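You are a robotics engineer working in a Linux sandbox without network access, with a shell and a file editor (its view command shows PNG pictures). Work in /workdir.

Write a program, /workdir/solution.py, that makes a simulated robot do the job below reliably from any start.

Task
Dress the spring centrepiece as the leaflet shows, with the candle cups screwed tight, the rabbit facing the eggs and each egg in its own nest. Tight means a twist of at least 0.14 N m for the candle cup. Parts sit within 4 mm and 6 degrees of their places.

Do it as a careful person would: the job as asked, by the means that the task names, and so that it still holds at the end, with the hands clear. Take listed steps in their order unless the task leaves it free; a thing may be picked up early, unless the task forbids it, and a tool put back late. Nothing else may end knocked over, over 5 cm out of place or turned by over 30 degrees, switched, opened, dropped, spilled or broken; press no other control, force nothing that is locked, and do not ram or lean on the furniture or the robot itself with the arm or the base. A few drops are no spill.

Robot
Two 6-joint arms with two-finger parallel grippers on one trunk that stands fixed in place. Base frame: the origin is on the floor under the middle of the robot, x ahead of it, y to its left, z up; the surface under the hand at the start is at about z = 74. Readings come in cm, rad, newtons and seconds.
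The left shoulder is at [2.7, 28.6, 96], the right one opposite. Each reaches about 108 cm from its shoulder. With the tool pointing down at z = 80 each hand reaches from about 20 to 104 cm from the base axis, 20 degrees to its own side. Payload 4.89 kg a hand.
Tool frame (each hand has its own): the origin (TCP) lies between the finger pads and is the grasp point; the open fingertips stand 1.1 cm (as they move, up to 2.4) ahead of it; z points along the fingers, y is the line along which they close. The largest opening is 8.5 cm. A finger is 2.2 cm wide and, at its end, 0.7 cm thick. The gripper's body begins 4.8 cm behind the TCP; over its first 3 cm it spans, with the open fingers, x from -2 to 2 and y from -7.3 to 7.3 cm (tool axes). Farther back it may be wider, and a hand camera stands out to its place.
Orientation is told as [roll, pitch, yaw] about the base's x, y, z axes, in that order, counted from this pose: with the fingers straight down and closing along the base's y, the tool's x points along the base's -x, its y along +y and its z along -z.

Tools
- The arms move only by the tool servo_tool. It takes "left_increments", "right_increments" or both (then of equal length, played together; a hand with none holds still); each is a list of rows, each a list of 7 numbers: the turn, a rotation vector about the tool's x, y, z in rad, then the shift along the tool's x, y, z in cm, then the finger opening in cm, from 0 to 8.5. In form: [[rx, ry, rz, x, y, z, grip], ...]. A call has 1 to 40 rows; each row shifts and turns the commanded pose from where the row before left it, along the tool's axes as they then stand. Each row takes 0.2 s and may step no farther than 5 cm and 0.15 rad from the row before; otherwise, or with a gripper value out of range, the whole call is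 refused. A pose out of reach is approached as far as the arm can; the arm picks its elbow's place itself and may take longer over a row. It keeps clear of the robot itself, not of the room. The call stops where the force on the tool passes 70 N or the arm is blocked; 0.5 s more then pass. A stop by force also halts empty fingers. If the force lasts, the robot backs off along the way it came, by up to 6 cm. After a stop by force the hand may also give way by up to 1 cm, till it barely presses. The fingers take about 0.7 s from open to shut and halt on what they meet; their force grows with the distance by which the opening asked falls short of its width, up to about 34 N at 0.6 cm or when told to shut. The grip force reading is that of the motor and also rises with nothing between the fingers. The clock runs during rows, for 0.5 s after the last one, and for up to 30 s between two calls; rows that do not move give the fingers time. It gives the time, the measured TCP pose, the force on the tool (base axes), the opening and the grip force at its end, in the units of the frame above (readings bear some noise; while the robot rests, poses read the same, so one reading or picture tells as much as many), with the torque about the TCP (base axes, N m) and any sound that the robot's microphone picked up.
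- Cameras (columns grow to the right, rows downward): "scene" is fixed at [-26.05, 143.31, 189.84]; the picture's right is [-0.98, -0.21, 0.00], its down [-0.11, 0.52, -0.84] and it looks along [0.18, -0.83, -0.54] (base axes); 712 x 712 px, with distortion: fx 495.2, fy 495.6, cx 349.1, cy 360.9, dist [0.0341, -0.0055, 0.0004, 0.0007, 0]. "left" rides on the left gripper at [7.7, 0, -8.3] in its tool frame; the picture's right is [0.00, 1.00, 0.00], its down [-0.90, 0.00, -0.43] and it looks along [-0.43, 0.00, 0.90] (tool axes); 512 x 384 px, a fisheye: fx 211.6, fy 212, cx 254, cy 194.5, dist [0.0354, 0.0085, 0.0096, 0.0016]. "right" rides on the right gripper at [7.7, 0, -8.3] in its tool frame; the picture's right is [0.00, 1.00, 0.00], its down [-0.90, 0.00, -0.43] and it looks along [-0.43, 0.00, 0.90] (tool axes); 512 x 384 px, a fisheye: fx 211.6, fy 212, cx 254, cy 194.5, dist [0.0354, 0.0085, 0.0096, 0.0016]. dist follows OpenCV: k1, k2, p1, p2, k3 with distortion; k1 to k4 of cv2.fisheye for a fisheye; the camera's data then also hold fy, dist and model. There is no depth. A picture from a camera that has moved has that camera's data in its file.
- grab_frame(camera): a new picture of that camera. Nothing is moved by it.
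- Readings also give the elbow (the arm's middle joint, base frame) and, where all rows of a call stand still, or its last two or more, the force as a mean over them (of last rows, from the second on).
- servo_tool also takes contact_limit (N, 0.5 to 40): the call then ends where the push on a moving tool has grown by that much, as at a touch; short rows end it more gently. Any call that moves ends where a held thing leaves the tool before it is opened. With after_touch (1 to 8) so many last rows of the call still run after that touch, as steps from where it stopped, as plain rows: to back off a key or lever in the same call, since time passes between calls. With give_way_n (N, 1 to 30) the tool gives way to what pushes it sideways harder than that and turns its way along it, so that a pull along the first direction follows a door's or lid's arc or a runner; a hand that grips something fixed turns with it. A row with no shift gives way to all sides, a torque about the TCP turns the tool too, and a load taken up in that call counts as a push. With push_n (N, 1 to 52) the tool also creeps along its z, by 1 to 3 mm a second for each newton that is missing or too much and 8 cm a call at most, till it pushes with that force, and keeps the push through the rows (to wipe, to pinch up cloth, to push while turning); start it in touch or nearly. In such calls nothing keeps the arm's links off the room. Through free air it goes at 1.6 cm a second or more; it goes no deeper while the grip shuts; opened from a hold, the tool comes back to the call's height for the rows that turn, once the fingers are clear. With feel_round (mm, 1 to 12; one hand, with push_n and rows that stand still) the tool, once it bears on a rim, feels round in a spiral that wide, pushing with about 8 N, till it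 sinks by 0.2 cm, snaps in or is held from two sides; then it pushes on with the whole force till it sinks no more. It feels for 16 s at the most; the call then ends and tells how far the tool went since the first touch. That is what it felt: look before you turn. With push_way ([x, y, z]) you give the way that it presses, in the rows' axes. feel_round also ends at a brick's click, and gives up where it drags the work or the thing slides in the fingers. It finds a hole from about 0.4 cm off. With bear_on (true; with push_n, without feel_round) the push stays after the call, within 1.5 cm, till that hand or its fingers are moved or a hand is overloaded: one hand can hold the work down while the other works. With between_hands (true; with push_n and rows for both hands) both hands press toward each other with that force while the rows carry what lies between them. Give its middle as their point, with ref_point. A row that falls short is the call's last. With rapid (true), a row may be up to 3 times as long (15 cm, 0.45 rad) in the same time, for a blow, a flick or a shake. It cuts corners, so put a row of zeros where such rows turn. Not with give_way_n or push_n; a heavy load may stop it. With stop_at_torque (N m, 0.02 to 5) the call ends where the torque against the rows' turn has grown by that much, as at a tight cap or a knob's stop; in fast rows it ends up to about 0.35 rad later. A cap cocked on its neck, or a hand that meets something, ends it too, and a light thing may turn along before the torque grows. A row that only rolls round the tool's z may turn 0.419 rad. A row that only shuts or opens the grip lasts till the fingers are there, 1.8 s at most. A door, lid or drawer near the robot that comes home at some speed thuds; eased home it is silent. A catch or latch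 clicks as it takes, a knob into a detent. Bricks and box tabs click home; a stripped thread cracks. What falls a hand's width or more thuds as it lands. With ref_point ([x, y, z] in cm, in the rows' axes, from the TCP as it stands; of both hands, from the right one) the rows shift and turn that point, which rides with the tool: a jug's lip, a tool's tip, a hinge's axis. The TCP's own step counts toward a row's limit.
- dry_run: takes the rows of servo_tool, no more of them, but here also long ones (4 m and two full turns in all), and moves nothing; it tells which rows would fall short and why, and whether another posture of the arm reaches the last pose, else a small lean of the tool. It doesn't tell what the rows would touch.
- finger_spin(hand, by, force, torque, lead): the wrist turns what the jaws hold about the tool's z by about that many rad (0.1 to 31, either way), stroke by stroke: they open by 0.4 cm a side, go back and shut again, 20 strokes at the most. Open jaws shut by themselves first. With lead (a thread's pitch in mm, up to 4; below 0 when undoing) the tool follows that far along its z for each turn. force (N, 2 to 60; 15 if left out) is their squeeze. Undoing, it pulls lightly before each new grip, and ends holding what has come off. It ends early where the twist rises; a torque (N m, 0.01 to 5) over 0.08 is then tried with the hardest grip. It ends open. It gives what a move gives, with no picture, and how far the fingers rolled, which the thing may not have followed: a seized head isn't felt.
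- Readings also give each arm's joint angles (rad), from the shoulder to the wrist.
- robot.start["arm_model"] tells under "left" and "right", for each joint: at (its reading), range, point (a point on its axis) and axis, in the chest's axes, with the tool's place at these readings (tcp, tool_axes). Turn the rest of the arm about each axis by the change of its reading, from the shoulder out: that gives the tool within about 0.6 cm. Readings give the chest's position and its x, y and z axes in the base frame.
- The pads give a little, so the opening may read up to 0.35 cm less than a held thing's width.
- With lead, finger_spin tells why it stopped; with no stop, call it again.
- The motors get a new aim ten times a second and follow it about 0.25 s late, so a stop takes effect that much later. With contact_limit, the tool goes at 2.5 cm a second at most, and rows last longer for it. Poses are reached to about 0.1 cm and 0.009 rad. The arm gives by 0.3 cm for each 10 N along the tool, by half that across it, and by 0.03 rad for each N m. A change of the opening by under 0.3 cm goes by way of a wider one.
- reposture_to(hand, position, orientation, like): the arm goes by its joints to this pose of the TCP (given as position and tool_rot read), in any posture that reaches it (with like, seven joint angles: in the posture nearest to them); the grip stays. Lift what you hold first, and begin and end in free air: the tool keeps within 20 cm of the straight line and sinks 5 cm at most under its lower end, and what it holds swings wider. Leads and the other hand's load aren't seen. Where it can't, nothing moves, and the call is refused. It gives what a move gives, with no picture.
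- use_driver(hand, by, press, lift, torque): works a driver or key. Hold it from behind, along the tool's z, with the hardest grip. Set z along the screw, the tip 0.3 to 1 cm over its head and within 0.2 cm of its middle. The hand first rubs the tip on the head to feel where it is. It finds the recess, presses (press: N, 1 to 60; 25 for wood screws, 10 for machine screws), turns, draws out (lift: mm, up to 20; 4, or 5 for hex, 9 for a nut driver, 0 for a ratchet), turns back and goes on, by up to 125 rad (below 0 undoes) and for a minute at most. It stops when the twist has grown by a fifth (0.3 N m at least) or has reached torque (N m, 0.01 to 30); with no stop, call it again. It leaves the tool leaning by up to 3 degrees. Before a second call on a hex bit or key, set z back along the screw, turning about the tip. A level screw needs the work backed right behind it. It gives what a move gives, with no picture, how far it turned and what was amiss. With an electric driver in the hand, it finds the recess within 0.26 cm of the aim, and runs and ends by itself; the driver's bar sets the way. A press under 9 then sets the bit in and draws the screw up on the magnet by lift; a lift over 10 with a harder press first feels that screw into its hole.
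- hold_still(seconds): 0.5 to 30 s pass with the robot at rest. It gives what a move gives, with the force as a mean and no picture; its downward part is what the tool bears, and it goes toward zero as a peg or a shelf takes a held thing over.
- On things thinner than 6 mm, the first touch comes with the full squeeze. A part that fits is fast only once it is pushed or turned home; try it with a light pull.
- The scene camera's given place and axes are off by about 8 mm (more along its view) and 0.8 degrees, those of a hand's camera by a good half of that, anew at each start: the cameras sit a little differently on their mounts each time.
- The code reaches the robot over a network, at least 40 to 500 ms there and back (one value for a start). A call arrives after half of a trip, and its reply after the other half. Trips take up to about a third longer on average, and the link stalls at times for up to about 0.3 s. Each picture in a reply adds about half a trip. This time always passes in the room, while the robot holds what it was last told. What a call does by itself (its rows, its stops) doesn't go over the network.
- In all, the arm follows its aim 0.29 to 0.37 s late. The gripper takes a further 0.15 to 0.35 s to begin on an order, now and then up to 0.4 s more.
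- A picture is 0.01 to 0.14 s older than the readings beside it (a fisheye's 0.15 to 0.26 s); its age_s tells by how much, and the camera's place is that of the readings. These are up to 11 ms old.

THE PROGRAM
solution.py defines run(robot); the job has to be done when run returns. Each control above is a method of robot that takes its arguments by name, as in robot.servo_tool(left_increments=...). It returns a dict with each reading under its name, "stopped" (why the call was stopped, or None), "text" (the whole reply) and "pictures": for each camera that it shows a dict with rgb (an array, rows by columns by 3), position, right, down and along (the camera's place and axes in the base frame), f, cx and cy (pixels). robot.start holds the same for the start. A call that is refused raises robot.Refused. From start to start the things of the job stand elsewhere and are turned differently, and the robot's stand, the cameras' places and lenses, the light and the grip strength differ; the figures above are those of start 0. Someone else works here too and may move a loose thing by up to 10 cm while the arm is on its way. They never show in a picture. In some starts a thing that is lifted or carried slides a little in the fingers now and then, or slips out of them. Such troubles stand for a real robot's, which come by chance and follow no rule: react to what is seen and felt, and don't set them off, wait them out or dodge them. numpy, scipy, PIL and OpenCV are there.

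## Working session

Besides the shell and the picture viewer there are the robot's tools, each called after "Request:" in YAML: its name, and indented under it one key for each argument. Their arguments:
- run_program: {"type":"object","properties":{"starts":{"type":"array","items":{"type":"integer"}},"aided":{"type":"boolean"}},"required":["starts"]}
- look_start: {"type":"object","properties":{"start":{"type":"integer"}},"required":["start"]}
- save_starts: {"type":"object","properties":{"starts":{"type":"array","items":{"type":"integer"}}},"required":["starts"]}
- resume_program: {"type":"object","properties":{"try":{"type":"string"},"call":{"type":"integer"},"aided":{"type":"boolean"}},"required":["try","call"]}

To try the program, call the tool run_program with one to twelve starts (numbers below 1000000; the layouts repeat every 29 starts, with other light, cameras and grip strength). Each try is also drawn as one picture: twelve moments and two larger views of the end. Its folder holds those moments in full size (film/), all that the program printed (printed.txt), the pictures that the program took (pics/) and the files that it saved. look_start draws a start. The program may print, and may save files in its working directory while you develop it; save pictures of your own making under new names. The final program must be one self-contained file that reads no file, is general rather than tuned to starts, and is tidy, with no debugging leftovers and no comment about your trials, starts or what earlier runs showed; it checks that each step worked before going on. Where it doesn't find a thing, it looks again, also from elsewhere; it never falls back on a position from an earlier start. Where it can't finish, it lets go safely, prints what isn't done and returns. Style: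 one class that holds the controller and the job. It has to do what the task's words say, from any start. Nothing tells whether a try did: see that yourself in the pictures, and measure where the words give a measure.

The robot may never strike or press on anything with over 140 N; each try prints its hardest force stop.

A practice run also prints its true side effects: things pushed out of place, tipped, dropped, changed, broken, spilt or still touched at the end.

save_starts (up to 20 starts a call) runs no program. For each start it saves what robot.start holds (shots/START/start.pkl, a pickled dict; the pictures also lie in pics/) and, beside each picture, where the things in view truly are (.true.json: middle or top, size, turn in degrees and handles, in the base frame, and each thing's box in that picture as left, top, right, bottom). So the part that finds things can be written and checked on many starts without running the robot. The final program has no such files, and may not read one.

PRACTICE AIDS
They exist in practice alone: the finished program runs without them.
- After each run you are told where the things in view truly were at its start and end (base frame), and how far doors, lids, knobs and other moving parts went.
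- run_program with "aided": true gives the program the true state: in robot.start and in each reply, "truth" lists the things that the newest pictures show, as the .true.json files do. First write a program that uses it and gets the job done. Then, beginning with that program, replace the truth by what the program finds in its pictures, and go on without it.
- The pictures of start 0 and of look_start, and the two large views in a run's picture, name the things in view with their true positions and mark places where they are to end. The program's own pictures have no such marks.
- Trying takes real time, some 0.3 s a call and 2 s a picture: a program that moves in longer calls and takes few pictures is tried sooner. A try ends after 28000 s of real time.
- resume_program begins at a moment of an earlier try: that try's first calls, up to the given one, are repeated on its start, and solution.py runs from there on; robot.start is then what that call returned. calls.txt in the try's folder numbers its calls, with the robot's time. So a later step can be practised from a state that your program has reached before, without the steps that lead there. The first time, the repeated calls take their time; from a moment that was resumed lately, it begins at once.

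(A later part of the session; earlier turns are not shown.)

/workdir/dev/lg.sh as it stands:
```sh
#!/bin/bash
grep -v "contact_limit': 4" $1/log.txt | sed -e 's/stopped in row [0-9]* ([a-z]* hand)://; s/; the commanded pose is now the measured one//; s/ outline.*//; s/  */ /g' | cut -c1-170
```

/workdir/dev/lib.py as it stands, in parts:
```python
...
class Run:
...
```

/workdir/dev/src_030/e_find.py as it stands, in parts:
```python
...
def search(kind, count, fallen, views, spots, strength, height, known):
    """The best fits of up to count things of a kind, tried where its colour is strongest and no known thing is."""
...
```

```bash
cd /workdir && sed -n '/^\[289 /,/^\[700 /p' runs/032_start193/log.txt | sed 's/stopped in row . (.* hand)://; s/; the commanded pose is now the measured one//; s/  */ /g' | cut -c1-170 | head -110
```

```text
[289 752] inspect boxwood ball True 0.70/1.3 [-0.08 0.01 0.05] [-0.3 -1.7 -0. ]
[289 752] PLAN boxwood ball [ 71.7 -45.67 75.48] lean 88 right [ 3.49 -14.9 1. ] cost 4.0 tilt 43 45 room 0.9 1.4 cpu 31
[292 762] near 0.81 [-0.04 0.02 -0. ] [ 0. -0. -0.1] 
[295 771] width 3.52 3.52
[300 782] held 0.63/1.0 [-0.2 0.16 0.06] [-3. -4.1 -0. ] bed [0. 0.] 
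[301 787] lower FAILED [-0.03 -0. 1.85] [0.6, 0.5, 0.8]
[305 790] held 0.63/0.9 [-0.2 0.09 0.03] [-1.4 -2.9 0. ] bed [0. 0.] 
[307 796] servo_tool right {'push_n': 8} None [0.0, -0.5, 7.2] 3.52 [ 80.12 -25.97 83.31] 
[308 813] servo_tool right {'push_n': 8, 'feel_round': 3.0} None [1.7, 3.4, 7.4] 3.52 [ 80.17 -26.17 83.19] 
[308 813] lower FAILED [ 0.05 -0.18 1.75] [1.7, 3.4, 7.4]
[312 816] held 0.64/0.9 [ 0.09 -0.09 -0.01] [-0. 0. -0.] bed [0. 0.] 
[314 821] servo_tool right {'push_n': 8} None [-1.1, -1.0, 7.8] 3.52 [ 80.1 -25.87 83.17] 
[315 838] servo_tool right {'push_n': 8, 'feel_round': 3.5} None [0.6, -1.1, 7.4] 3.52 [ 80.08 -25.82 82.67] 
[316 840] servo_tool right {'push_n': 8, 'give_way_n': 2} None [2.0, 0.1, 6.2] 3.52 [ 80.05 -25.78 82.67] 
[316 840] lower True [-0.02 0.08 1.22] [2.0, 0.1, 6.2]
[321 845] inspect boxwood ball FAILED 0.39/1.2 [-0.1 -0.07 -0.26] [ 0.2 -0.1 0. ]
[331 868] inspect boxwood ball FAILED 0.24/2.4 [ 0.07 0.15 -0.01] [-0.7 1.4 0. ]
[331 868] lose boxwood ball [ 80.42 -26. 76.21]
[331 868] TROUBLE fill RuntimeError("the boxwood ball doesn't sit right")
[341 883] SEARCH boxwood ball [ 80.41 -26.01 76.99] (array([ 83.35, -28.32, 78.62]), 89)
[341 883] PLAN boxwood ball [ 77.68 -29.53 78.48] lean 89 right RELAY [-17.44 -12.63 1.85] cost 7.4 tilt 1 0 room 2.0 2.0 cpu 39
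[344 892] near 0.48 [-0.23 -0.13 0.37] [ 0.9 -4. -1.4] 
[345 896] servo_tool right {'contact_limit': 6} stopped in row 14 (right hand): the force on the tool changed by as much as was asked; the commanded pose now lies on the 
[346 898] TROUBLE fill RuntimeError('the fingers missed the boxwood ball')
[346 898] PLAN boxwood ball [ 77.44 -29.51 78.44] lean 85 right RELAY [-17.44 -12.63 1.85] cost 8.3 tilt 16 0 room 0.7 2.0 cpu 40
[349 903] lose boxwood ball [ 77.44 -29.51 78.44]
[359 925] SEARCH boxwood ball [ 83.12 -28.45 76.99] None
[383 970] SEARCH boxwood ball None (array([ 81.81, -27. , 78.85]), 35)
[383 970] near 0.41 [-1.31 1.45 -0.13] [ 17.6 -110.1 30.9] AGAIN
[383 970] PLAN boxwood ball [ 84.99 -27.83 74.08] lean 35 right [ 3.49 -14.9 1. ] cost 3.2 tilt 35 0 room 0.7 1.4 cpu 53
[386 982] near 0.52 [-0.46 0.21 0.05] [-3.9 7.1 -3.8] 
[389 990] width 3.76 3.76
[394 1000] held 0.47/1.3 [ 0.17 0.05 -0.38] [0.7 1.7 0. ] bed [-0.03 0.02] 
[395 1006] lower True [ 0.01 -0.05 -0.65] [0.5, -1.0, -1.0]
[400 1010] inspect boxwood ball FAILED 0.34/1.7 [ 0.09 -0.13 -0.37] [-0. -1.8 0. ]
[411 1035] inspect boxwood ball FAILED 0.37/2.5 [ 0.01 -0.01 -0.27] [0.3 0.5 0. ]
[411 1035] lose boxwood ball [ 80.43 -26.1 74.34]
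[411 1035] TROUBLE fill RuntimeError("the boxwood ball doesn't sit right")
[420 1054] SEARCH boxwood ball [ 80.43 -26.08 76.99] (array([ 79.65, -25.25, 78.71]), 41)
[420 1054] PLAN boxwood ball [ 76.03 -24.14 74.31] lean 41 right [ 3.49 -14.9 1. ] cost 4.2 tilt 25 20 room 0.6 1.4 cpu 59
[423 1063] near 0.61 [-0.1 -0.16 0.36] [-0.5 2.4 1.1] 
[426 1071] width 3.48 3.48
[431 1078] held 0.73/1.2 [ 0.11 0. -0.11] [ 1.1 44.3 -0.1] bed [0. 0.] 
[431 1078] TROUBLE fill RuntimeError('the boxwood ball has slid too far in the fingers')
[436 1086] held 0.64/1.2 [ 0.06 0. -0.04] [0.2 2.2 0.3] bed [0. 0.] 
[437 1088] lower FAILED [-0.07 -0.06 2.08] [-1.2, 0.2, 1.8]
[441 1091] held 0.64/1.2 [ 0.09 -0. -0.03] [0.2 2.2 0.4] bed [0. 0.] 
[442 1093] lower FAILED [-0.03 -0.04 2.18] [1.2, -0.5, 1.0]
[446 1096] held 0.66/1.2 [ 0.12 0.03 -0.09] [0. 2.7 0.6] bed [0. 0.] 
[447 1098] lower FAILED [-0.04 0.02 2.23] [1.2, 0.3, 0.5]
[451 1100] held 0.63/1.3 [-0.02 -0.01 0.03] [ 0. 0. -0.] bed [0. 0.] 
[452 1103] lower FAILED [ 0.01 -0.04 2.22] [0.4, -0.2, 0.8]
[456 1105] held 0.65/1.2 [-0. -0. -0.] [ 0. 0. -0.] bed [0. 0.] 
[457 1107] lower FAILED [0.02 0.08 2.22] [0.7, 0.7, -0.5]
[461 1110] held 0.68/1.3 [ 0.01 0.02 -0.04] [-0. 0. 0.] bed [0. 0.] 
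[462 1112] lower FAILED [-0.05 -0.06 2.16] [0.2, 0.2, 1.4]
[463 1113] TROUBLE put_back RuntimeError("the boxwood ball didn't go into its place")
[464 1114] lose boxwood ball [ 75.76 -24.41 76.97]
[477 1140] SEARCH boxwood ball [ 79.59 -25.39 76.99] (array([ 81.05, -24.37, 78.64]), 37)
[477 1140] PLAN boxwood ball [ 78.59 -21.87 74.02] lean 37 right [ 3.49 -14.9 1. ] cost 4.7 tilt 13 45 room 0.6 1.4 cpu 68
[480 1152] near 0.41 [-0.27 0.07 0.49] [-3.6 -1.3 1.2] 
[483 1160] width 3.84 3.84
[488 1167] held 0.38/1.2 [0. 0. 0.] [0. 0. 0.] bed [0. 0.] 
[489 1172] lower True [ 0.02 -0.04 -0.72] [-0.3, 0.4, -0.4]
[494 1177] inspect boxwood ball FAILED 0.31/1.2 [0.05 0.25 0.1 ] [-1.3 1.1 -0. ]
[503 1198] inspect boxwood ball FAILED 0.35/2.3 [ 0.1 -0. -0.41] [0.5 0.7 0. ]
[503 1198] lose boxwood ball [ 80.46 -26.09 74.26]
[503 1198] TROUBLE fill RuntimeError("the boxwood ball doesn't sit right")
[514 1219] SEARCH boxwood ball [ 80.44 -26.1 76.99] (array([ 80.75, -26.17, 78.54]), 111)
[514 1219] PLAN boxwood ball [ 75.36 -26.67 80.61] lean 111 right RELAY [-13.16 -7. 1.85] cost 9.1 tilt 9 30 room 1.1 1.5 cpu 75
[517 1233] near 0.53 [-0.07 0. 0.14] [-0.1 0.3 -0.3] 
[520 1240] width 3.82 3.82
[526 1256] held 0.31/1.3 [0. 0. 0.] [0. 0. 0.] bed [0. 0.] 
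[527 1260] lower True [0.08 0. 0.18] [0.0, -0.1, 1.8]
[532 1265] PLAN boxwood ball [ 65.3 -53.35 75.85] lean 93 right [ 3.49 -14.9 1. ] cost 4.4 tilt 48 45 room 1.3 1.3 cpu 77
[535 1274] near 0.71 [-0.07 0.04 0.21] [-5.1 -1.4 0.2] 
[538 1282] width 3.56 3.56
[543 1291] held 0.70/1.2 [-0.26 0.16 0.07] [-1.5 -0.9 0. ] bed [0. 0.] 
[544 1297] lower True [ 0.08 -0.01 0.09] [-1.0, -0.2, 0.7]
[549 1302] inspect boxwood ball True 0.73/1.3 [ 0.23 -0.3 0.03] [ 0.1 1.8 -0. ]
[549 1302] PLAN boxwood ball [ 63.41 -19.65 75.95] lean 97 left [-6.6 14.9 1. ] cost 6.6 tilt 42 55 room 0.5 2.0 cpu 78
[553 1313] near 0.45 [-0.19 0.32 0.02] [ 2.1 -3.8 -5.6] 
[556 1321] width 3.51 3.51
[561 1334] held 0.55/1.3 [-0.16 0.41 -0.64] [30.7 7.5 0.1] bed [0.03 0.04] 
[561 1334] TROUBLE fill RuntimeError('the boxwood ball has slid too far in the fingers')
[567 1352] held 0.74/1.4 [-0.03 -0.08 -0.05] [-10.2 42.8 -1.6] bed [-0.03 -0.01] 
[567 1352] TROUBLE put_back RuntimeError('the boxwood ball has slid too far in the fingers')
[568 1355] lose boxwood ball [ 62.48 -20.22 74.34]
[581 1375] SEARCH boxwood ball [ 57.72 -21.22 76.99] (array([ 57.58, -21.74, 75.76]), 89)
[581 1375] PLAN boxwood ball [ 63.24 -20.46 75.66] lean 89 left [-6.6 14.9 1. ] cost 4.5 tilt 34 55 room 1.4 1.9 cpu 82
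[584 1385] near 0.78 [-0.01 -0.03 0.03] [-0.2 0.9 0.2] 
[587 1394] width 3.52 3.52
[592 1407] held 0.66/1.2 [0.03 0.04 0.01] [1.3 0.8 0. ] bed [ 0.02 -0. ] 
[593 1412] lower FAILED [ 0.04 -0.07 1.55] [-1.1, 2.2, -0.8]
[597 1415] held 0.65/1.2 [ 0.03 -0.03 0.02] [ 0. -0. 0.] bed [0.01 0. ] 
[598 1420] lower True [ 0.08 -0. 0.06] [-0.7, 0.5, 0.8]
[603 1425] inspect boxwood ball True 0.62/1.6 [0.09 0.09 0.01] [-0.8 -0. -0. ]
[603 1425] PLAN boxwood ball [ 96.24 -36.31 75.7 ] lean 92 right RELAY [ 18.55 -35.11 1.85] cost 8.8 tilt 15 15 room 0.6 1.6 cpu 84
[606 1432] near 0.77 [-0.11 -0.05 0.18] [-1.1 -0.6 -0.6] 
[609 1440] width 3.44 3.44
[613 1444] held 0.81/0.8 [ 0.1 -0.01 -0.34] [-1.6 0.4 -0.1] bed [0. 0.] 
[614 1448] lower True [ 0.03 -0.07 0.02] [0.3, -0.9, 1.2]
[619 1453] PLAN boxwood ball [ 94.34 -46.41 76.41] lean 103 right RELAY [ 22.87 -34.88 1.85] cost 8.1 tilt 13 15 room 1.0 1.6 cpu 85
[622 1463] lose boxwood ball [ 94.34 -46.41 76.41]
[631 1478] SEARCH boxwood ball [ 93.47 -52. 76.99] (array([ 92.68, -51.61, 75.66]), 89)
[631 1478] near 0.13 [-0.8 0.4 0.52] [-13.5 3.5 -6.2] AGAIN
[631 1478] PLAN boxwood ball [ 94.19 -46.01 75.53] lean 89 right [ -6.6 -14.9 1. ] cost 3.8 tilt 34 55 room 1.1 2.0 cpu 86
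[634 1483] near 0.82 [ 0.01 -0.01 0.05] [-0.4 0.1 0.5] 
[637 1491] width 3.48 3.48
[642 1503] held 0.63/1.3 [-0. 0.01 0.03] [-0.3 2. 0. ] bed [-0.04 -0.01] 
```

View /workdir/runs/032_start193/sheet1.jpg

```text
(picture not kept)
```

```bash
cd /workdir && sed -n '/^\[371 /,/^\[470 /p' runs/032_start176/log.txt | sed 's/stopped in row . (.* hand)://; s/; the commanded pose is now the measured one//; s/  */ /g' | cut -c1-170 | head -40; cat src/d_fit.py; sed -n 40,160p src/e_find.py
```

```text
[371 914] inspect green egg True 0.69/1.5 [ 0.13 -0.05 0.07] [-1.1 0.4 0. ]
[371 914] PLAN yellow egg [ 45.69 -30.05 74.01] lean 0 right [-6.6 -3.12 1.7 ] cost 0.7 tilt 0 0 room 2.0 1.2 cpu 41
[374 921] near 0.97 [-0.01 0.01 0. ] [-0. -0. 0.] 
[377 928] width 3.35 3.35
[383 939] held 0.61/0.9 [-0.05 -0.03 -0.17] [ 4.1 -10.1 0. ] bed [0. 0.] 
[389 948] held 0.56/1.0 [-0.1 0.03 -0.01] [-0.7 -6.3 -0. ] bed [0. 0.] 
[390 952] lower FAILED [-0.07 -0.15 1.32] [0.1, -0.6, 0.4]
[394 955] held 0.63/1.0 [-0.02 0.01 -0.12] [ 0.3 -5.2 -0. ] bed [0. 0.] 
[396 960] servo_tool right {'push_n': 8} None [0.7, 0.0, 7.3] 3.35 [54.69 -9.84 80.88] 
[397 977] servo_tool right {'push_n': 8, 'feel_round': 3.0} None [-1.0, 0.4, 8.3] 3.35 [54.96 -9.87 80.89] 
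[397 977] lower FAILED [0.46 0.07 1.42] [-1.0, 0.4, 8.3]
[401 980] held 0.65/0.9 [-0.01 -0.03 0.08] [-0. -0. 0.] bed [0. 0.] 
[403 985] servo_tool right {'push_n': 8} None [-1.0, 0.7, 6.9] 3.35 [ 54.66 -10.03 80.92] 
[404 1002] servo_tool right {'push_n': 8, 'feel_round': 3.5} None [0.3, 0.0, 7.9] 3.35 [ 54.51 -10.21 80.89] 
[404 1002] lower FAILED [-0.01 -0.31 1.5 ] [0.3, 0.0, 7.9]
[408 1005] held 0.59/1.0 [ 0.01 0. -0.14] [ 0. -0. 0.] bed [0. 0.] 
[410 1010] servo_tool right {'push_n': 8} None [-0.8, -0.1, 6.9] 3.35 [54.7 -9.92 80.95] 
[411 1027] servo_tool right {'push_n': 8, 'feel_round': 4.0} None [-0.2, -0.5, 8.1] 3.35 [54.55 -9.78 80.91] 
[411 1027] lower FAILED [0.02 0.15 1.38] [-0.2, -0.5, 8.1]
[415 1030] held 0.63/1.0 [-0. -0. 0.03] [-0. 0. 0.] bed [0. 0.] 
[417 1035] servo_tool right {'push_n': 8} None [0.0, 0.7, 7.7] 3.35 [54.7 -9.76 80.92] 
[418 1052] servo_tool right {'push_n': 8, 'feel_round': 4.5} None [0.0, 0.1, 7.2] 3.35 [54.46 -9.85 80.9 ] 
[418 1052] lower FAILED [-0.07 0.05 1.4 ] [0.0, 0.1, 7.2]
[419 1054] TROUBLE fill RuntimeError("the yellow egg didn't go into its place")
[424 1063] held 0.71/0.8 [ 0. -0.05 0.28] [ 0. -0. -0.] bed [0. 0.] 
[425 1067] lower True [0.09 0.07 0.12] [1.0, -0.2, 0.9]
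[427 1070] PLAN yellow egg [ 45.76 -29.97 74.13] lean 0 left [-6.6 -3.12 1.7 ] cost 1.2 tilt 0 0 room 2.0 1.2 cpu 45
[431 1078] lose yellow egg [ 45.76 -29.97 74.13]
[441 1096] SEARCH yellow egg [ 45.76 -29.97 77.01] (array([ 48.08, -31.76, 75.68]), 101)
[441 1096] near 0.75 [ 2.32 -1.79 -0.65] [65.7 77. -0. ] AGAIN
[441 1096] PLAN yellow egg [ 46.44 -30.36 76.11] lean 101 right RELAY [-16.35 -34.07 2.04] cost 11.6 tilt 11 10 room 2.0 2.0 cpu 46
[445 1105] near 0.90 [0.02 0.01 0.03] [-0.6 -0.7 -0.1] 
[448 1113] width 3.39 3.39
[453 1120] held 0.69/0.8 [-0.04 0.06 0.05] [ 0. 0. -0.] bed [0. 0.] 
[454 1124] lower True [-0.05 -0.17 0.08] [0.0, -0.9, 0.2]
[459 1129] PLAN yellow egg [ 43.53 -41.75 76.26] lean 102 right RELAY [-15.21 -24.07 0. ] cost 7.8 tilt 45 57 room 1.8 2.0 cpu 47
[462 1140] near 0.77 [ 0.01 -0.06 -0.08] [ 0. -0.1 0.7] 
[465 1148] width 3.35 3.35
[471 1162] held 0.82/1.2 [0.02 0.04 0.04] [-0. 0. 0.] bed [0. 0.] 
[472 1165] lower True [-0.14 0.04 0.03] [0.2, 0.5, 0.7]
# ---------------------------------------------------------------- outlines

NOTHING = np.zeros((0, 4))


def outline(kind, pose, eye, step=0.3):
    """Points on a thing's outline as seen from the eye, and the outline's normals, in the base frame."""
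    eye = (eye - pose[:3, 3]) @ pose[:3, :3]
    depth = np.linalg.norm(kind.middle - eye)
    look = (kind.middle - eye) / depth
    across = unit(np.cross(look, [0.31, 0.57, 0.76]))
    plane = np.array([across, np.cross(look, across)]).T
    flatten = lambda p: (p - eye) @ plane * depth / np.maximum((p - eye) @ look, 1.0)[:, None]
    rims = kind.rims and kind.rims[int(eye[2] < kind.middle[2])]
    hulls, ends, owners = [], [], []
    for i, piece in enumerate(kind.pieces + rims):
        flat = flatten(piece)
        order = cv2.convexHull(flat.astype(np.float32), returnPoints=False)[:, 0]
        hulls.append(flat[order])
        loop = piece[np.append(order, order[0])]
        run = np.append(0, np.cumsum(np.linalg.norm(np.diff(flat[np.append(order, order[0])], axis=0), axis=1)))
        n = max(4, int(run[-1] / step))
        at = np.interp((np.arange(n) + 0.5) * run[-1] / n, run, np.arange(len(run)))
        ends.append(np.c_[loop[at.astype(int)], loop[at.astype(int) + 1], at % 1])
        owners += [i] * n
    ends, owners = np.vstack(ends), np.array(owners)
    a, b = ends[:, :3], ends[:, 3:6]
    points = a + (b - a) * ends[:, 6:]
    flat, keep = flatten(points), np.ones(len(points), bool)
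    for i, hull in enumerate(hulls[:len(kind.pieces)]):
        keep &= (owners == i) | (owners >= len(kind.pieces)) | ~inside(hull, flat, 0.05)
    if rims:
        keep &= (owners < len(hulls) - 1) | inside(hulls[-2], flat, -0.12)
    return carried(pose, points[keep]), unit(np.cross(b - eye, a - eye))[keep] @ pose[:3, :3].T


def hidden(eye, points, spheres):
    """Which of the points lie behind any of the spheres (x, y, z, radius)."""
    rays, to = unit(points - eye), spheres[:, :3] - eye
    far = np.linalg.norm(to, axis=1) + 1e-6
    axis = unit(rays.mean(0))
    cone = np.arccos(np.clip((rays @ axis).min(), -1, 1)) + np.arcsin(np.minimum(spheres[:, 3] / far, 1))
    near = to @ axis > far * np.cos(np.minimum(cone, np.pi))
    along = rays @ to[near].T
    return ((far[near] ** 2 - along ** 2 < spheres[near, 3] ** 2) & (along > 0)
            & (along < np.linalg.norm(points - eye, axis=1)[:, None] - 0.8)).any(1)


def facing(eye, points, normal):
    """How large a flat patch looks from the eye: the cosine of its slant over its distance."""
    ray = eye - points.mean(0)
    return ray @ normal / (ray @ ray)


def find_edges(view, kind, points, normals, reach):
    """For each outline point: how far out along its normal the picture has an edge, how clear it is, and px per cm."""
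    pixels = project(view, points)
    way = (project(view, points + 0.02 * normals) - pixels) / 0.02
    scale = np.linalg.norm(way, axis=1) + 1e-6
    span = max(2.0, reach * np.median(scale))
    t = np.arange(-int(2 * span) - 5, int(2 * span) + 4) / 2
    lines = pixels[:, None] + t[:, None] * unit(way)[:, None]
    line = sample(view.tones, lines)
    jump = np.linalg.norm(line[:, 6:] - line[:, 2:-4], axis=2)
    own = 0.35 + 0.65 * np.minimum(sample(likeness(view, kind.tints), lines)[:, 1:-7] / 130, 1)
    t = t[4:-2]
    peak = (jump[:, 1:-1] >= jump[:, 2:]) & (jump[:, 1:-1] > jump[:, :-2])
    merit = np.sqrt(jump[:, 1:-1]) * peak * own * np.exp(-0.5 * (t[1:-1] / span * 1.3) ** 2)
    rows, k = np.arange(len(points)), merit.argmax(1)
    a, b, c = (jump[rows, k + i] for i in range(3))
    clear = np.clip((b - 0.03) / 0.12, 0, 1) * (merit.max(1) > 0) * own[rows, k]
    return (t[k + 1] + 0.5 * peak_offset(a, b, c)) / scale, clear, scale


def draw_to_edges(kind, pose, views, slack, blockers, floor, reaches, axes):
    """Move an outline onto the edges in the pictures, looking for them within each of the reaches in turn."""
    moved = np.zeros(6)
    for reach in reaches:
        middle = carried(pose, kind.middle)
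        normal, pull = np.diag(1 / np.square(slack)), -moved / np.square(slack)
        hits = shown = merit = 0.0
        for view in views:
            eye = view.pose[:3, 3]
            points, normals = outline(kind, pose, eye, max(0.3, kind.radius / 25))
            visible = sees(view, points) & (points[:, 2] > floor) & ~hidden(eye, points, blockers)
            if visible.sum() < 6:
                continue
            out, clear, scale = find_edges(view, kind, points[visible], normals[visible], reach)
            rows = np.c_[normals @ axes, np.cross(points - middle, normals) @ axes][visible]
            noise = np.hypot(0.5 / scale, 0.06 + kind.radius / 300)
            weight = clear / (1 + (out / np.maximum(noise, 0.5 * reach)) ** 2) ** 2 / noise ** 2 / 3
            normal, pull = normal + rows.T @ (rows * weight[:, None]), pull + rows.T @ (weight * out)
            matched = clear * np.exp(-0.5 * (out / (1.5 * noise)) ** 2)
            hits, shown = hits + matched.sum() / len(points), shown + visible.mean()
            merit += (matched - 0.3).sum()
        step = np.linalg.solve(normal, pull)
        moved += step
        pose = frame(middle + axes @ step[:3], turn(axes @ step[3:])) @ shifted(pose, -middle)
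    return Record(pose=pose, score=hits / max(shown, 0.4) / kind.crisp, shown=shown, merit=merit, views=views)


def fit(kind, pose, views, slack, blockers=NOTHING, floor=-np.inf, reach=0.8, axes=np.eye(3)):
    """Fit a thing's outline to pictures. slack: how far it may shift along the axes and turn about them."""
    reaches = [reach] + [r for r in (1.2, 0.8, 0.5, 0.3, 0.2, 0.15) if kind.radius / 60 < r < reach]
    fits = [draw_to_edges(kind, pose, views, slack, blockers, floor, reaches, axes)]
    if kind.rims:
        # Rings inside one another can settle a wall's thickness off, so start again all round.
        fits += [draw_to_edges(kind, shifted(fits[0].pose, by), views, slack, blockers, floor, (0.25, 0.2, 0.15), axes)
                 for by in lathe([(0.38, 0)], 6)]
    found = max(fits, key=lambda found: found.merit)
    if kind.turns == 24:
        axis = found.pose[:3, 2]
        spin = np.arctan2(axis[1], axis[0]) if lean(found.pose) > 0.15 else 0.0
        found.pose = frame(found.pose[:3, 3], turn(swing(UP, axis)) @ yawed(spin))
    return found


def insight(kind, pose, eye, blockers):
    """What a picture from the eye would tell about the place of a thing's foot and its turn, as an information matrix."""
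    points, normals = outline(kind, pose, eye, 0.5)
    rows = np.c_[normals, np.cross(points - pose[:3, 3], normals)][~hidden(eye, points, blockers)]
    return rows.T @ rows / (0.01 + (np.linalg.norm(eye - pose[:3, 3]) / 250) ** 2)


def doubt(information):
    """How unsure the place of a thing's foot and its lean remain, given this information."""
    return np.sqrt(np.diag(inv(information + np.diag([2.0] * 3 + [40.0] * 3))) @ [1, 1, 1, 4, 4, 0])


def is_absent(kind, pose, views, blockers, floor):
    """Whether the pictures plainly show a thing's spot without the thing."""
    found = draw_to_edges(kind, pose, views, [0.5, 0.5, 0.2, 0.03, 0.03, 0.1], blockers, floor, (0.6, 0.3, 0.2), np.eye(3))
    return found.shown > 0.45 and found.score < 0.3


def sweep(kind, pose, views, shifts, band):
    """The shift at which the outline best parts the thing's colours from others: that contrast, and the pose."""
    total = np.zeros(len(shifts))
    for view in views:
        points, normals = outline(kind, pose, view.pose[:3, 3], max(0.5, kind.radius / 12))
        visible = sees(view, points)
        if visible.sum() > 5:
            pixels = project(view, points[visible])
            slopes = project(view, points[visible, None] + np.eye(3)) - pixels[:, None]
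            out = band * np.einsum("nk,nkp->np", normals[visible], slopes)
            pixels = (pixels + np.tensordot(shifts, slopes, (1, 1))).astype(np.float32)
            inner, outer = (sample(likeness(view, kind.tints), pixels + s * out.astype(np.float32)) for s in (-1, 1))
            total += (inner.sum(1) - 0.8 * outer.sum(1)) / 255
    return total.max(), shifted(pose, shifts[total.argmax()])


def best_views(views, point, count):
    """The nearest views that have this point in the picture."""
    around = point + 1.5 * np.vstack([np.eye(3), -np.eye(3)])
    rank = lambda view: np.linalg.norm(view.pose[:3, 3] - point) / (sees(view, around).mean() + 0.01)
    return [view for view in sorted(views, key=rank)[:count] if sees(view, around).any()]


    return view.maps["table"]


def postures(kind, fallen):
    """The turns in which a thing may be found: standing, or lying in any of its ways."""
    yaws = np.arange(24) * np.pi / 12
    standing = [yawed(yaw) for yaw in yaws[:24 // kind.turns]]
    return standing + [yawed(yaw) @ rest for rest in kind.rests for yaw in yaws if fallen]


def spins(kind):
    """Turns about its own axis from which to start fitting a thing that may have twisted."""
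    return [0, -0.35, 0.35] if kind.turns == 1 else [0]


def end_for_end(kind, pose):
    return pose @ frame(2 * kind.middle[2] * UP, DOWN)


def floor_for(kind, pose, height):
    """The height below which a thing is hidden, where it stands in a hole."""
    return height + BED_TOP if lean(pose) < 0.15 and (kind.racked or pose[2, 3] > height + 0.6) else -np.inf


def refit(kind, pose, views, height, blockers, reach=0.8):
    """Fit a thing that is at rest, making use of the table or the rack where it stands on one."""
    floor = floor_for(kind, pose, height)
    if lean(pose) < 0.15 and abs(pose[2, 3] - height - kind.racked) < 0.6:
        pose = frame([*pose[:2, 3], height + kind.racked], yawed(heading(pose)))
        tilting = 0.02 if kind.racked else 0.001
        return fit(kind, pose, views, [2, 2, 0.01, tilting, tilting, 0.5], blockers, floor, reach)
    return fit(kind, pose, views, [2, 2, 0.5, 0.2, 0.2, 0.5], blockers, floor, reach)


def recognise(kind, spot, fallen, views, height, blockers):
    """The best fit of a thing whose core lies near the spot: first roughly, then about the core that was found."""
    views = best_views(views, spot, 3)
    best = Record(pose=frame(spot - kind.core), score=0.0, shown=0.0, merit=0.0, views=views)
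    for roam, offset in ((kind.roam, 0.0), (0.4, 0.13)):
        step = max(0.4, roam / 7)
        across = np.arange(-roam, roam + 0.01, step)
        trials = []
        for axes in yawed(offset) @ postures(kind, fallen):
            pose = frame(spot - axes @ kind.core, axes)
            foot = carried(pose, kind.corners)[:, 2].min() - height
            levels = (0, 0.9, 1.8, 2.7) if fallen else (kind.racked,)
            levels = [level - foot for level in levels if abs(level - foot) < roam + (0.6 if fallen else 2.5)]
            if levels:
                trials.append(sweep(kind, pose, views, block(across, across, levels), max(0.3, 0.6 * step)))
        trials.sort(key=lambda trial: -trial[0])
        for contrast, pose in trials[:3] + [trial for trial in trials[3:] if lean(trial[1]) < 0.15][:1]:
            found = refit(kind, pose, views, height, blockers, 2.5 * step) if contrast > 2 else best
            best = found if found.merit > best.merit else best
        spot = carried(best.pose, kind.core)
        if not 0.3 < best.score < 0.78 or len(trials) == 1:
            break
    if best.score > 0.3 and lean(best.pose) > 0.8:
        best = max(best, refit(kind, end_for_end(kind, best.pose), views, height, blockers), key=lambda found: found.merit)
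    if fallen and kind is CUP and best.score < 0.78:
        # Brass hardly stands out from the wood by its colour, so its edges have to tell how a cup lies.
        starts = [(end_for_end(kind, frame([*spot[:2], height + level])), reach)
                  for level in (0, BED_TOP) for reach in (0.8, 1.6)]
        starts += [(frame(spot - axes @ kind.core, axes), 0.8) for axes in postures(kind, True)[1:25:2] if best.score > 0.35]
        found = max((refit(kind, pose, views, height, blockers, reach) for pose, reach in starts), key=lambda found: found.merit)
        best = found if found.score > max(best.score, 0.72 if lean(found.pose) > 2 else 0.62) else best
    return best


def as_blockers(things):
    """Spheres that stand for these things where they may hide something."""
    clouds = [np.c_[carried(thing.pose, thing.kind.cloud), np.full(len(thing.kind.cloud), 0.45)] for thing in things]
    return np.vstack([NOTHING] + clouds)


def is_filled(point, things):
    """Whether the point lies inside any of these things."""
    return any((ConvexHull(piece).equations @ inv(thing.pose) @ np.append(point, 1)).max() < 0
               for thing in things if gap(thing.pose, frame(point)) < 2 * thing.kind.radius for piece in thing.kind.pieces)


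def disentangled(kind, found, other, height, blockers):
    """Where a fit runs through another one, the best fit to what the pictures show beside that one."""
    if cdist(carried(found.pose, kind.cloud), carried(other.pose, kind.cloud)).min() > 0.4:
        return found
    pieces = [carried(other.pose, piece) for piece in kind.pieces]
    views = [Record(**{**vars(view), "free": view.free * ~silhouette(view, pieces, 2)}) for view in found.views]
    starts = [frame(carried(found.pose, kind.core) - axes @ kind.core, axes) for axes in postures(kind, True)]
    fresh = max((refit(kind, pose, views, height, blockers) for pose in starts), key=lambda trial: trial.merit)
    return fresh if fresh.merit > refit(kind, found.pose, views, height, blockers).merit + 10 else found


def search(kind, count, fallen, views, spots, strength, height, known):
    """The best fits of up to count things of a kind, tried where its colour is strongest and no known thing is."""
    blockers = as_blockers(known)
    taken = cKDTree(np.vstack([blockers[:, :3], -UP] + [carried(thing.pose, thing.kind.core) for thing in known]))
    spots, strength = spots[strength > 0.15], strength[strength > 0.15]
    strength[taken.query(spots, distance_upper_bound=1.6)[0] < 1.5] = 0
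    fits = []
    for tries in range(count + 14):
        if not strength.any() or sum(found.score > 0.68 for found in fits) >= count and tries > count:
            break
        spot = spots[strength.argmax()]
        found = recognise(kind, spot, fallen, views, height, blockers)
        strength[np.linalg.norm((spots - spot)[:, :2], axis=1) < 2.5] = 0
        core, cloud = carried(found.pose, kind.core), carried(found.pose, kind.cloud)
        plain = found.score > 0.5 and found.shown > 0.7
        if plain and np.mean(taken.query(cloud)[0] < 0.6) < 0.45 and not is_filled(core, known):
            footprint = cKDTree(cloud[:, :2])
            strength[footprint.query(spots[:, :2], distance_upper_bound=1.6)[0] < 1.5] = 0
            rivals = [other for other in fits if np.linalg.norm(carried(other.pose, kind.core) - core) < 2.5]
            fits = [other for other in fits if all(other is not rival for rival in rivals)]
            fits.append(max(rivals + [found], key=lambda found: found.merit))
    fits = sorted(fits, key=lambda found: -found.score)[:count]
    for i, j in itertools.permutations(reversed(range(len(fits))), 2):
        fits[i] = disentangled(kind, fits[i], fits[j], height, blockers)
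    return fits


def candle_top(kind, pose):
    """Points on the top of a candle, clear of its edge."""
    disc = block(*[np.arange(-1.35, 1.36, 0.15)] * 2, [2 * kind.middle[2]])
```

```bash
cd /workdir && python - <<'EOF'
import glob,re,collections
rows=[]
for f in sorted(glob.glob('runs/0[123]*/log.txt')):
    if int(f[5:8])<15: continue
    L=open(f).read().split('\n'); name=None
    for i,l in enumerate(L):
        if 'PLAN' in l: name=re.search(r'PLAN (\D+?) \[',l).group(1); relay='RELAY' in l
        if 'lower True' in l and not relay:
            z=[float(x) for x in re.findall(r'-?\d+\.?\d*',l.split('True')[1])][:3]
            nxt=[m for m in L[i+1:i+4] if 'inspect' in m]
            if (z[2]>.3 or z[2]<-.3) and nxt: print(f[5:-8],name,z,'FAILED' not in nxt[-1])
EOF
```

```text
016_start0 boxwood ball [-0.39, -0.05, 0.41] True
016_start2 short candle [-0.06, -0.03, 0.35] True
016_start5 short candle [0.06, -0.03, 0.38] True
016_start9 short candle [0.01, -0.0, 0.36] True
016_start9 tall candle [0.13, 0.03, 0.71] True
017_start13 boxwood ball [0.06, -0.12, 0.54] True
017_start14 boxwood ball [0.02, 0.03, 0.49] True
017_start17 fence [-0.03, 0.05, 0.98] True
017_start17 short candle [-0.04, -0.03, 0.32] True
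017_start18 boxwood ball [0.05, 0.05, 0.47] True
017_start19 boxwood ball [-0.15, -0.03, 0.52] True
020_start21 boxwood ball [0.1, 0.02, 0.48] True
020_start21 short candle [0.02, -0.01, 0.31] True
020_start23 boxwood ball [0.11, 0.01, 0.41] True
020_start23 short candle [-0.11, -0.06, 0.39] True
020_start24 boxwood ball [0.01, -0.0, 0.34] True
020_start24 short candle [0.05, 0.01, 0.34] True
020_start24 carrot [-0.12, 0.15, 0.55] True
020_start25 boxwood ball [0.13, 0.38, 0.71] True
021_start27 carrot [0.01, -0.0, 1.15] True
021_start27 boxwood ball [-0.02, -0.29, 0.4] True
021_start27 boxwood ball [0.0, 0.14, 0.32] True
021_start30 short candle [-0.01, -0.02, 0.32] True
021_start33 short candle [0.02, 0.02, 0.36] True
021_start39 green egg [0.02, -0.01, 0.4] False
021_start40 boxwood ball [0.34, -0.03, 0.35] True
021_start40 short candle [-0.01, 0.07, 0.37] True
023_start65 fence [0.03, 0.0, 0.48] True
023_start65 short candle [0.05, 0.03, 0.34] True
023_start67 boxwood ball [-0.11, 0.02, 0.32] True
023_start70 rabbit [0.1, -0.07, -0.35] False
023_start71 boxwood ball [0.4, 0.23, 0.47] True
024_start108 boxwood ball [0.42, 0.45, 0.47] True
024_start108 boxwood ball [0.08, 0.0, 0.32] True
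024_start108 short candle [0.05, -0.05, 0.34] True
024_start109 boxwood ball [0.03, -0.03, 0.31] True
024_start110 boxwood ball [0.01, -0.03, 0.31] True
024_start110 short candle [0.05, -0.02, 0.34] True
024_start112 boxwood ball [-0.01, 0.13, 0.67] True
024_start112 short candle [0.07, -0.02, 0.37] True
024_start114 boxwood ball [0.01, -0.02, 0.37] True
024_start114 short candle [0.04, 0.02, 0.39] True
024_start115 fence [-0.06, -0.08, -0.63] True
024_start115 boxwood ball [1.24, -0.1, 0.41] False
024_start117 carrot [0.04, -0.25, 0.39] True
024_start119 boxwood ball [0.44, 0.58, 0.76] False
024_start119 short candle [0.03, -0.0, 0.38] True
024_start120 boxwood ball [-0.03, 0.04, 0.44] True
024_start126 short candle [0.05, 0.01, 0.36] True
025_start130 boxwood ball [0.04, -0.02, 0.39] True
025_start133 short candle [-0.14, 0.01, 0.36] True
025_start137 short candle [0.02, 0.05, 0.36] True
025_start137 candle cup [-0.03, -0.04, -0.7] False
025_start137 candle cup [-0.08, 0.04, -0.7] False
025_start137 candle cup [0.03, -0.02, -0.63] False
025_start137 candle cup [-0.08, 0.04, -0.61] False
025_start137 candle cup [-0.07, 0.02, -0.74] False
025_start137 candle cup [-0.05, 0.02, -0.67] False
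025_start137 candle cup [0.02, 0.03, -0.72] False
025_start137 candle cup [-0.08, 0.01, -0.73] False
025_start137 candle cup [-0.12, 0.02, -0.83] False
025_start137 candle cup [-0.06, -0.13, -0.57] False
025_start137 candle cup [-0.02, -0.09, -0.64] False
025_start137 candle cup [-0.04, 0.04, -0.64] False
025_start137 candle cup [-0.11, 0.1, -0.7] False
025_start137 candle cup [0.06, 0.1, -0.71] False
025_start137 candle cup [-0.05, -0.15, -0.69] False
025_start137 candle cup [-0.05, -0.09, -0.67] False
025_start137 candle cup [-0.03, 0.06, -0.75] False
025_start144 boxwood ball [-0.06, -0.05, -0.79] False
025_start144 short candle [-0.03, -0.04, 0.32] True
025_start150 yellow egg [-0.08, 0.08, -0.43] True
025_start150 short candle [0.02, -0.01, 0.43] True
025_start153 rabbit [0.64, 0.02, 0.32] False
025_start153 short candle [-0.01, 0.15, 0.38] True
025_start154 boxwood ball [0.0, -0.05, 0.4] True
026_start13 candle cup [0.04, -0.04, -0.66] False
030_start137 short candle [0.06, -0.03, 0.31] True
030_start164 short candle [-0.01, -0.03, 0.41] True
030_start164 tall candle [-0.03, 0.02, 0.34] True
030_start165 short candle [-0.01, 0.06, 0.33] True
030_start173 boxwood ball [0.07, 0.07, -0.87] False
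030_start181 short candle [0.01, -0.04, 0.38] True
030_start182 boxwood ball [0.17, -0.02, 0.42] True
030_start182 short candle [-0.01, 0.08, 0.34] True
031_start0 candle cup [-0.15, 0.03, 0.34] True
032_start173 short candle [0.05, 0.06, 0.34] True
032_start190 short candle [-0.03, 0.03, 0.31] True
032_start191 boxwood ball [-0.0, 0.06, 0.51] True
032_start192 short candle [0.02, -0.04, 0.33] True
032_start193 boxwood ball [-0.02, 0.08, 1.22] False
032_start193 boxwood ball [0.01, -0.05, -0.65] False
032_start193 boxwood ball [0.02, -0.04, -0.72] False
032_start194 short candle [0.1, 0.03, 0.32] True
032_start195 short candle [-0.07, -0.01, 0.34] True
032_start197 candle cup [-0.07, -0.03, 0.31] True
032_start197 short candle [-0.03, -0.07, 0.34] True
```

```bash
cd /workdir && cat dev/lib.py; cat > /tmp/t2.py <<'EOF'
exec(open('/workdir/dev/fake.py').read())
R=Run('032_start176')
print([(r['n'],r['hand'],r['held']) for r in R.rec if 360<r['n']<426])
EOF
python /tmp/t2.py
```

```text
import pickle,glob,os,sys,time
ROOT='/workdir'
for f in sorted(glob.glob(ROOT+'/src/[a-r]_*.py')): exec(compile(open(f).read(),f,'exec'))
np.set_printoptions(precision=2,suppress=True,linewidth=170)
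def dataset(s):
    return pickle.load(open(sorted(glob.glob(f'{ROOT}/runs/0[01][0-9]_start{s}/data.pkl'))[-1],'rb'))
def truth(d):
    T={}
    for e in d:
        t=e['truth']; t=t['things'] if isinstance(t,dict) else t
        for x in t or []: T[(x['name'],tuple(x['centre']))]=x
    return list(T.values())
def calibrated(s):
    f=f'{ROOT}/dev/cache/cal{s}.pkl'; d=dataset(s)
    if not os.path.exists(f):
        os.makedirs(ROOT+'/dev/cache',exist_ok=True)
        tb=[t for t in truth(d) if 'bed' in t['name']][0]
        bed0=frame([*tb['centre'][:2],74],yawed(np.radians(tb['yaw']+90)))
        vs=[make_view(e['pic'],e['hand'],e['mount'],{e['hand']:(e['tool'],e['width'])}) for e in d]
        m0={e['hand']:e['mount'] for e in d}
        rs=[find_rings(v,bed0,1.5,0.036) for v in vs]
        def un(p): return {h:nudged(m0[h],p[6*i:6*i+6]) for i,h in enumerate(HANDS)},frame(bed0[:3,3]+[p[12],p[13],0],bed0[:3,:3]@yawed(p[14]))
        def res(p):
            m,bed=un(p); e=[]
            for v,r in zip(vs,rs):
                v.pose=v.tool@m[v.hand]
                if len(r.numbers)>3: e.append(ring_errors(v,r,bed))
            return np.concatenate(e)
        pickle.dump(un(least_squares(res,np.zeros(15),loss='soft_l1',f_scale=.3).x),open(f,'wb'))
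    m,bed=pickle.load(open(f,'rb'))
    vs=[make_view(e['pic'],e['hand'],m[e['hand']],{e['hand']:(e['tool'],e['width'])}) for e in d]
    for v,e in zip(vs,d): v.tag=e['tag']
    return vs,bed,truth(d),m
def tile(ims,n,name='a'):
    ims=list(ims)
    while len(ims)%n: ims.append(ims[0]*0)
    cv2.imwrite(f'{ROOT}/dev/{name}.png',np.clip(np.vstack([np.hstack(ims[i:i+n]) for i in range(0,len(ims),n)]),0,255).astype(np.uint8)[...,::-1])
STAND=[2,2,1e-3,1e-3,1e-3,1.]; FREE=[2,2,2,.5,.5,.5]
def crop(v,body,pose,half=None,size=240,others=()):
    c=carried(pose,body.middle); e=v.pose[:3,3]; l=unit(c-e); half=half or body.radius+1
    r=unit(np.cross(l,UP+[.01,0,0])); dn=np.cross(l,r)
    g=grid(*[np.linspace(-half,half,size)]*2); im=np.ascontiguousarray(sample(v.rgb,project(v,c+g[...,:1]*dn+g[...,1:]*r)))
    for b,p in [(body,pose),*others]:
        pts,n=outline(b,p,e,.2); q=e+(pts-e)*(np.linalg.norm(c-e)/((pts-e)@l))[:,None]-c
        for a in q: cv2.circle(im,(int(round((a@r/half+1)*(size-1)/2)),int(round((a@dn/half+1)*(size-1)/2))),0,(0,255,255),-1)
    return im
def nearest(vs,p,n=4):
    ok=[v for v in vs if sample(v.free,project(v,np.array([p]*2)))[0]>.99]
    return sorted(ok,key=lambda v:np.linalg.norm(v.pose[:3,3]-p))[:n]
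def xviews(run,s):
    m,bed=pickle.load(open(f'{ROOT}/dev/cache/cal{s}.pkl','rb')); d=pickle.load(open(f'{ROOT}/runs/{run}_start{s}/x.pkl','rb'))
    vs=[make_view(e['pic'],e['hand'],m[e['hand']],{e['hand']:(e['tool'],e['width'])}) for e in d]
    for v,e in zip(vs,d): v.tag=e['tag']; v.tools=e['tools']; v.truth=e['truth']
    return vs,bed
KIND={k.name:k for k in [CARROT,BALL,GREEN,YELLOW,BLUE,PINK,FENCE,RABBIT,TALL,SHORT,SPOOL,CUP,LEAFLET]}
def world(s):
    w=pickle.load(open(f'{ROOT}/dev/cache/world{s}.pkl','rb')); w['things']=[Record(kind=KIND[n],pose=p) for n,p in w['things']]; return w
import json

class Run:
    def __init__(s,name):
        s.casts={}; s.dir=f'{ROOT}/runs/{name}'; s.rec=pickle.load(open(s.dir+'/records.pkl','rb'))
        fs=[f for f in sorted(glob.glob(s.dir+'/pics/*.png'),key=lambda f:int(os.path.basename(f).split('_')[0])) if not os.path.basename(f).startswith('000')]
        fs=fs[len(fs)-len(s.rec):]
        s.by={r['n']:(r,f) for r,f in zip(s.rec,fs)}
    def cast(s,hand):
        if hand not in s.casts:
            c=np.zeros(3)
            for _ in range(2): c=np.median([s.view(r['n'],c).cast for r in s.rec[:16] if r['hand']==hand],0)
            s.casts[hand]=c
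        return s.casts[hand]
    def view(s,n,cast=None):
        r,f=s.by[n]; pic=json.load(open(f[:-4]+'.json')); pic['rgb']=cv2.imread(f)[...,::-1].copy()
        v=make_view(pic,r['hand'],r['mount'] if n>50 else [x for x in s.rec if x['hand']==r['hand']][-1]['mount'],s.cast(r['hand']) if cast is None else cast,r['grippers']); v.n=n; v.rec=r
        v.things=[Record(kind=KIND[k],pose=p) for k,p in r['things']]; return v
    def show(s,ns,cols=3,scale=1,name='a'):
        ims=[]
        for n in ns:
            im=cv2.resize(s.view(n).rgb,None,fx=scale,fy=scale); cv2.putText(im,str(n),(4,16),0,.6,(255,255,0),2); ims.append(im)
        tile(ims,cols,name)
def zoom(v,c,half=7,size=300):
    c=np.array(c,float); e=v.pose[:3,3]; l=unit(c-e)
    r=unit(np.cross(l,UP+[.01,0,0])); dn=np.cross(l,r)
    g=grid(*[np.linspace(-half,half,size)]*2); im=np.ascontiguousarray(sample(v.rgb,project(v,c+g[...,:1]*dn+g[...,1:]*r)))
    cv2.putText(im,str(v.n),(4,16),0,.6,(255,255,0),2); return im
[(364, 'left', 'green egg'), (365, 'right', 'green egg'), (370, 'left', None), (371, 'right', None), (374, 'right', None), (382, 'left', 'yellow egg'), (383, 'right', 'yellow egg'), (388, 'left', 'yellow egg'), (389, 'right', 'yellow egg'), (393, 'left', 'yellow egg'), (394, 'right', 'yellow egg'), (400, 'left', 'yellow egg'), (401, 'right', 'yellow egg'), (407, 'left', 'yellow egg'), (408, 'right', 'yellow egg'), (414, 'left', 'yellow egg'), (415, 'right', 'yellow egg'), (423, 'left', 'yellow egg'), (424, 'right', 'yellow egg')]
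```

View /workdir/runs/032_start176/sheet1.jpg

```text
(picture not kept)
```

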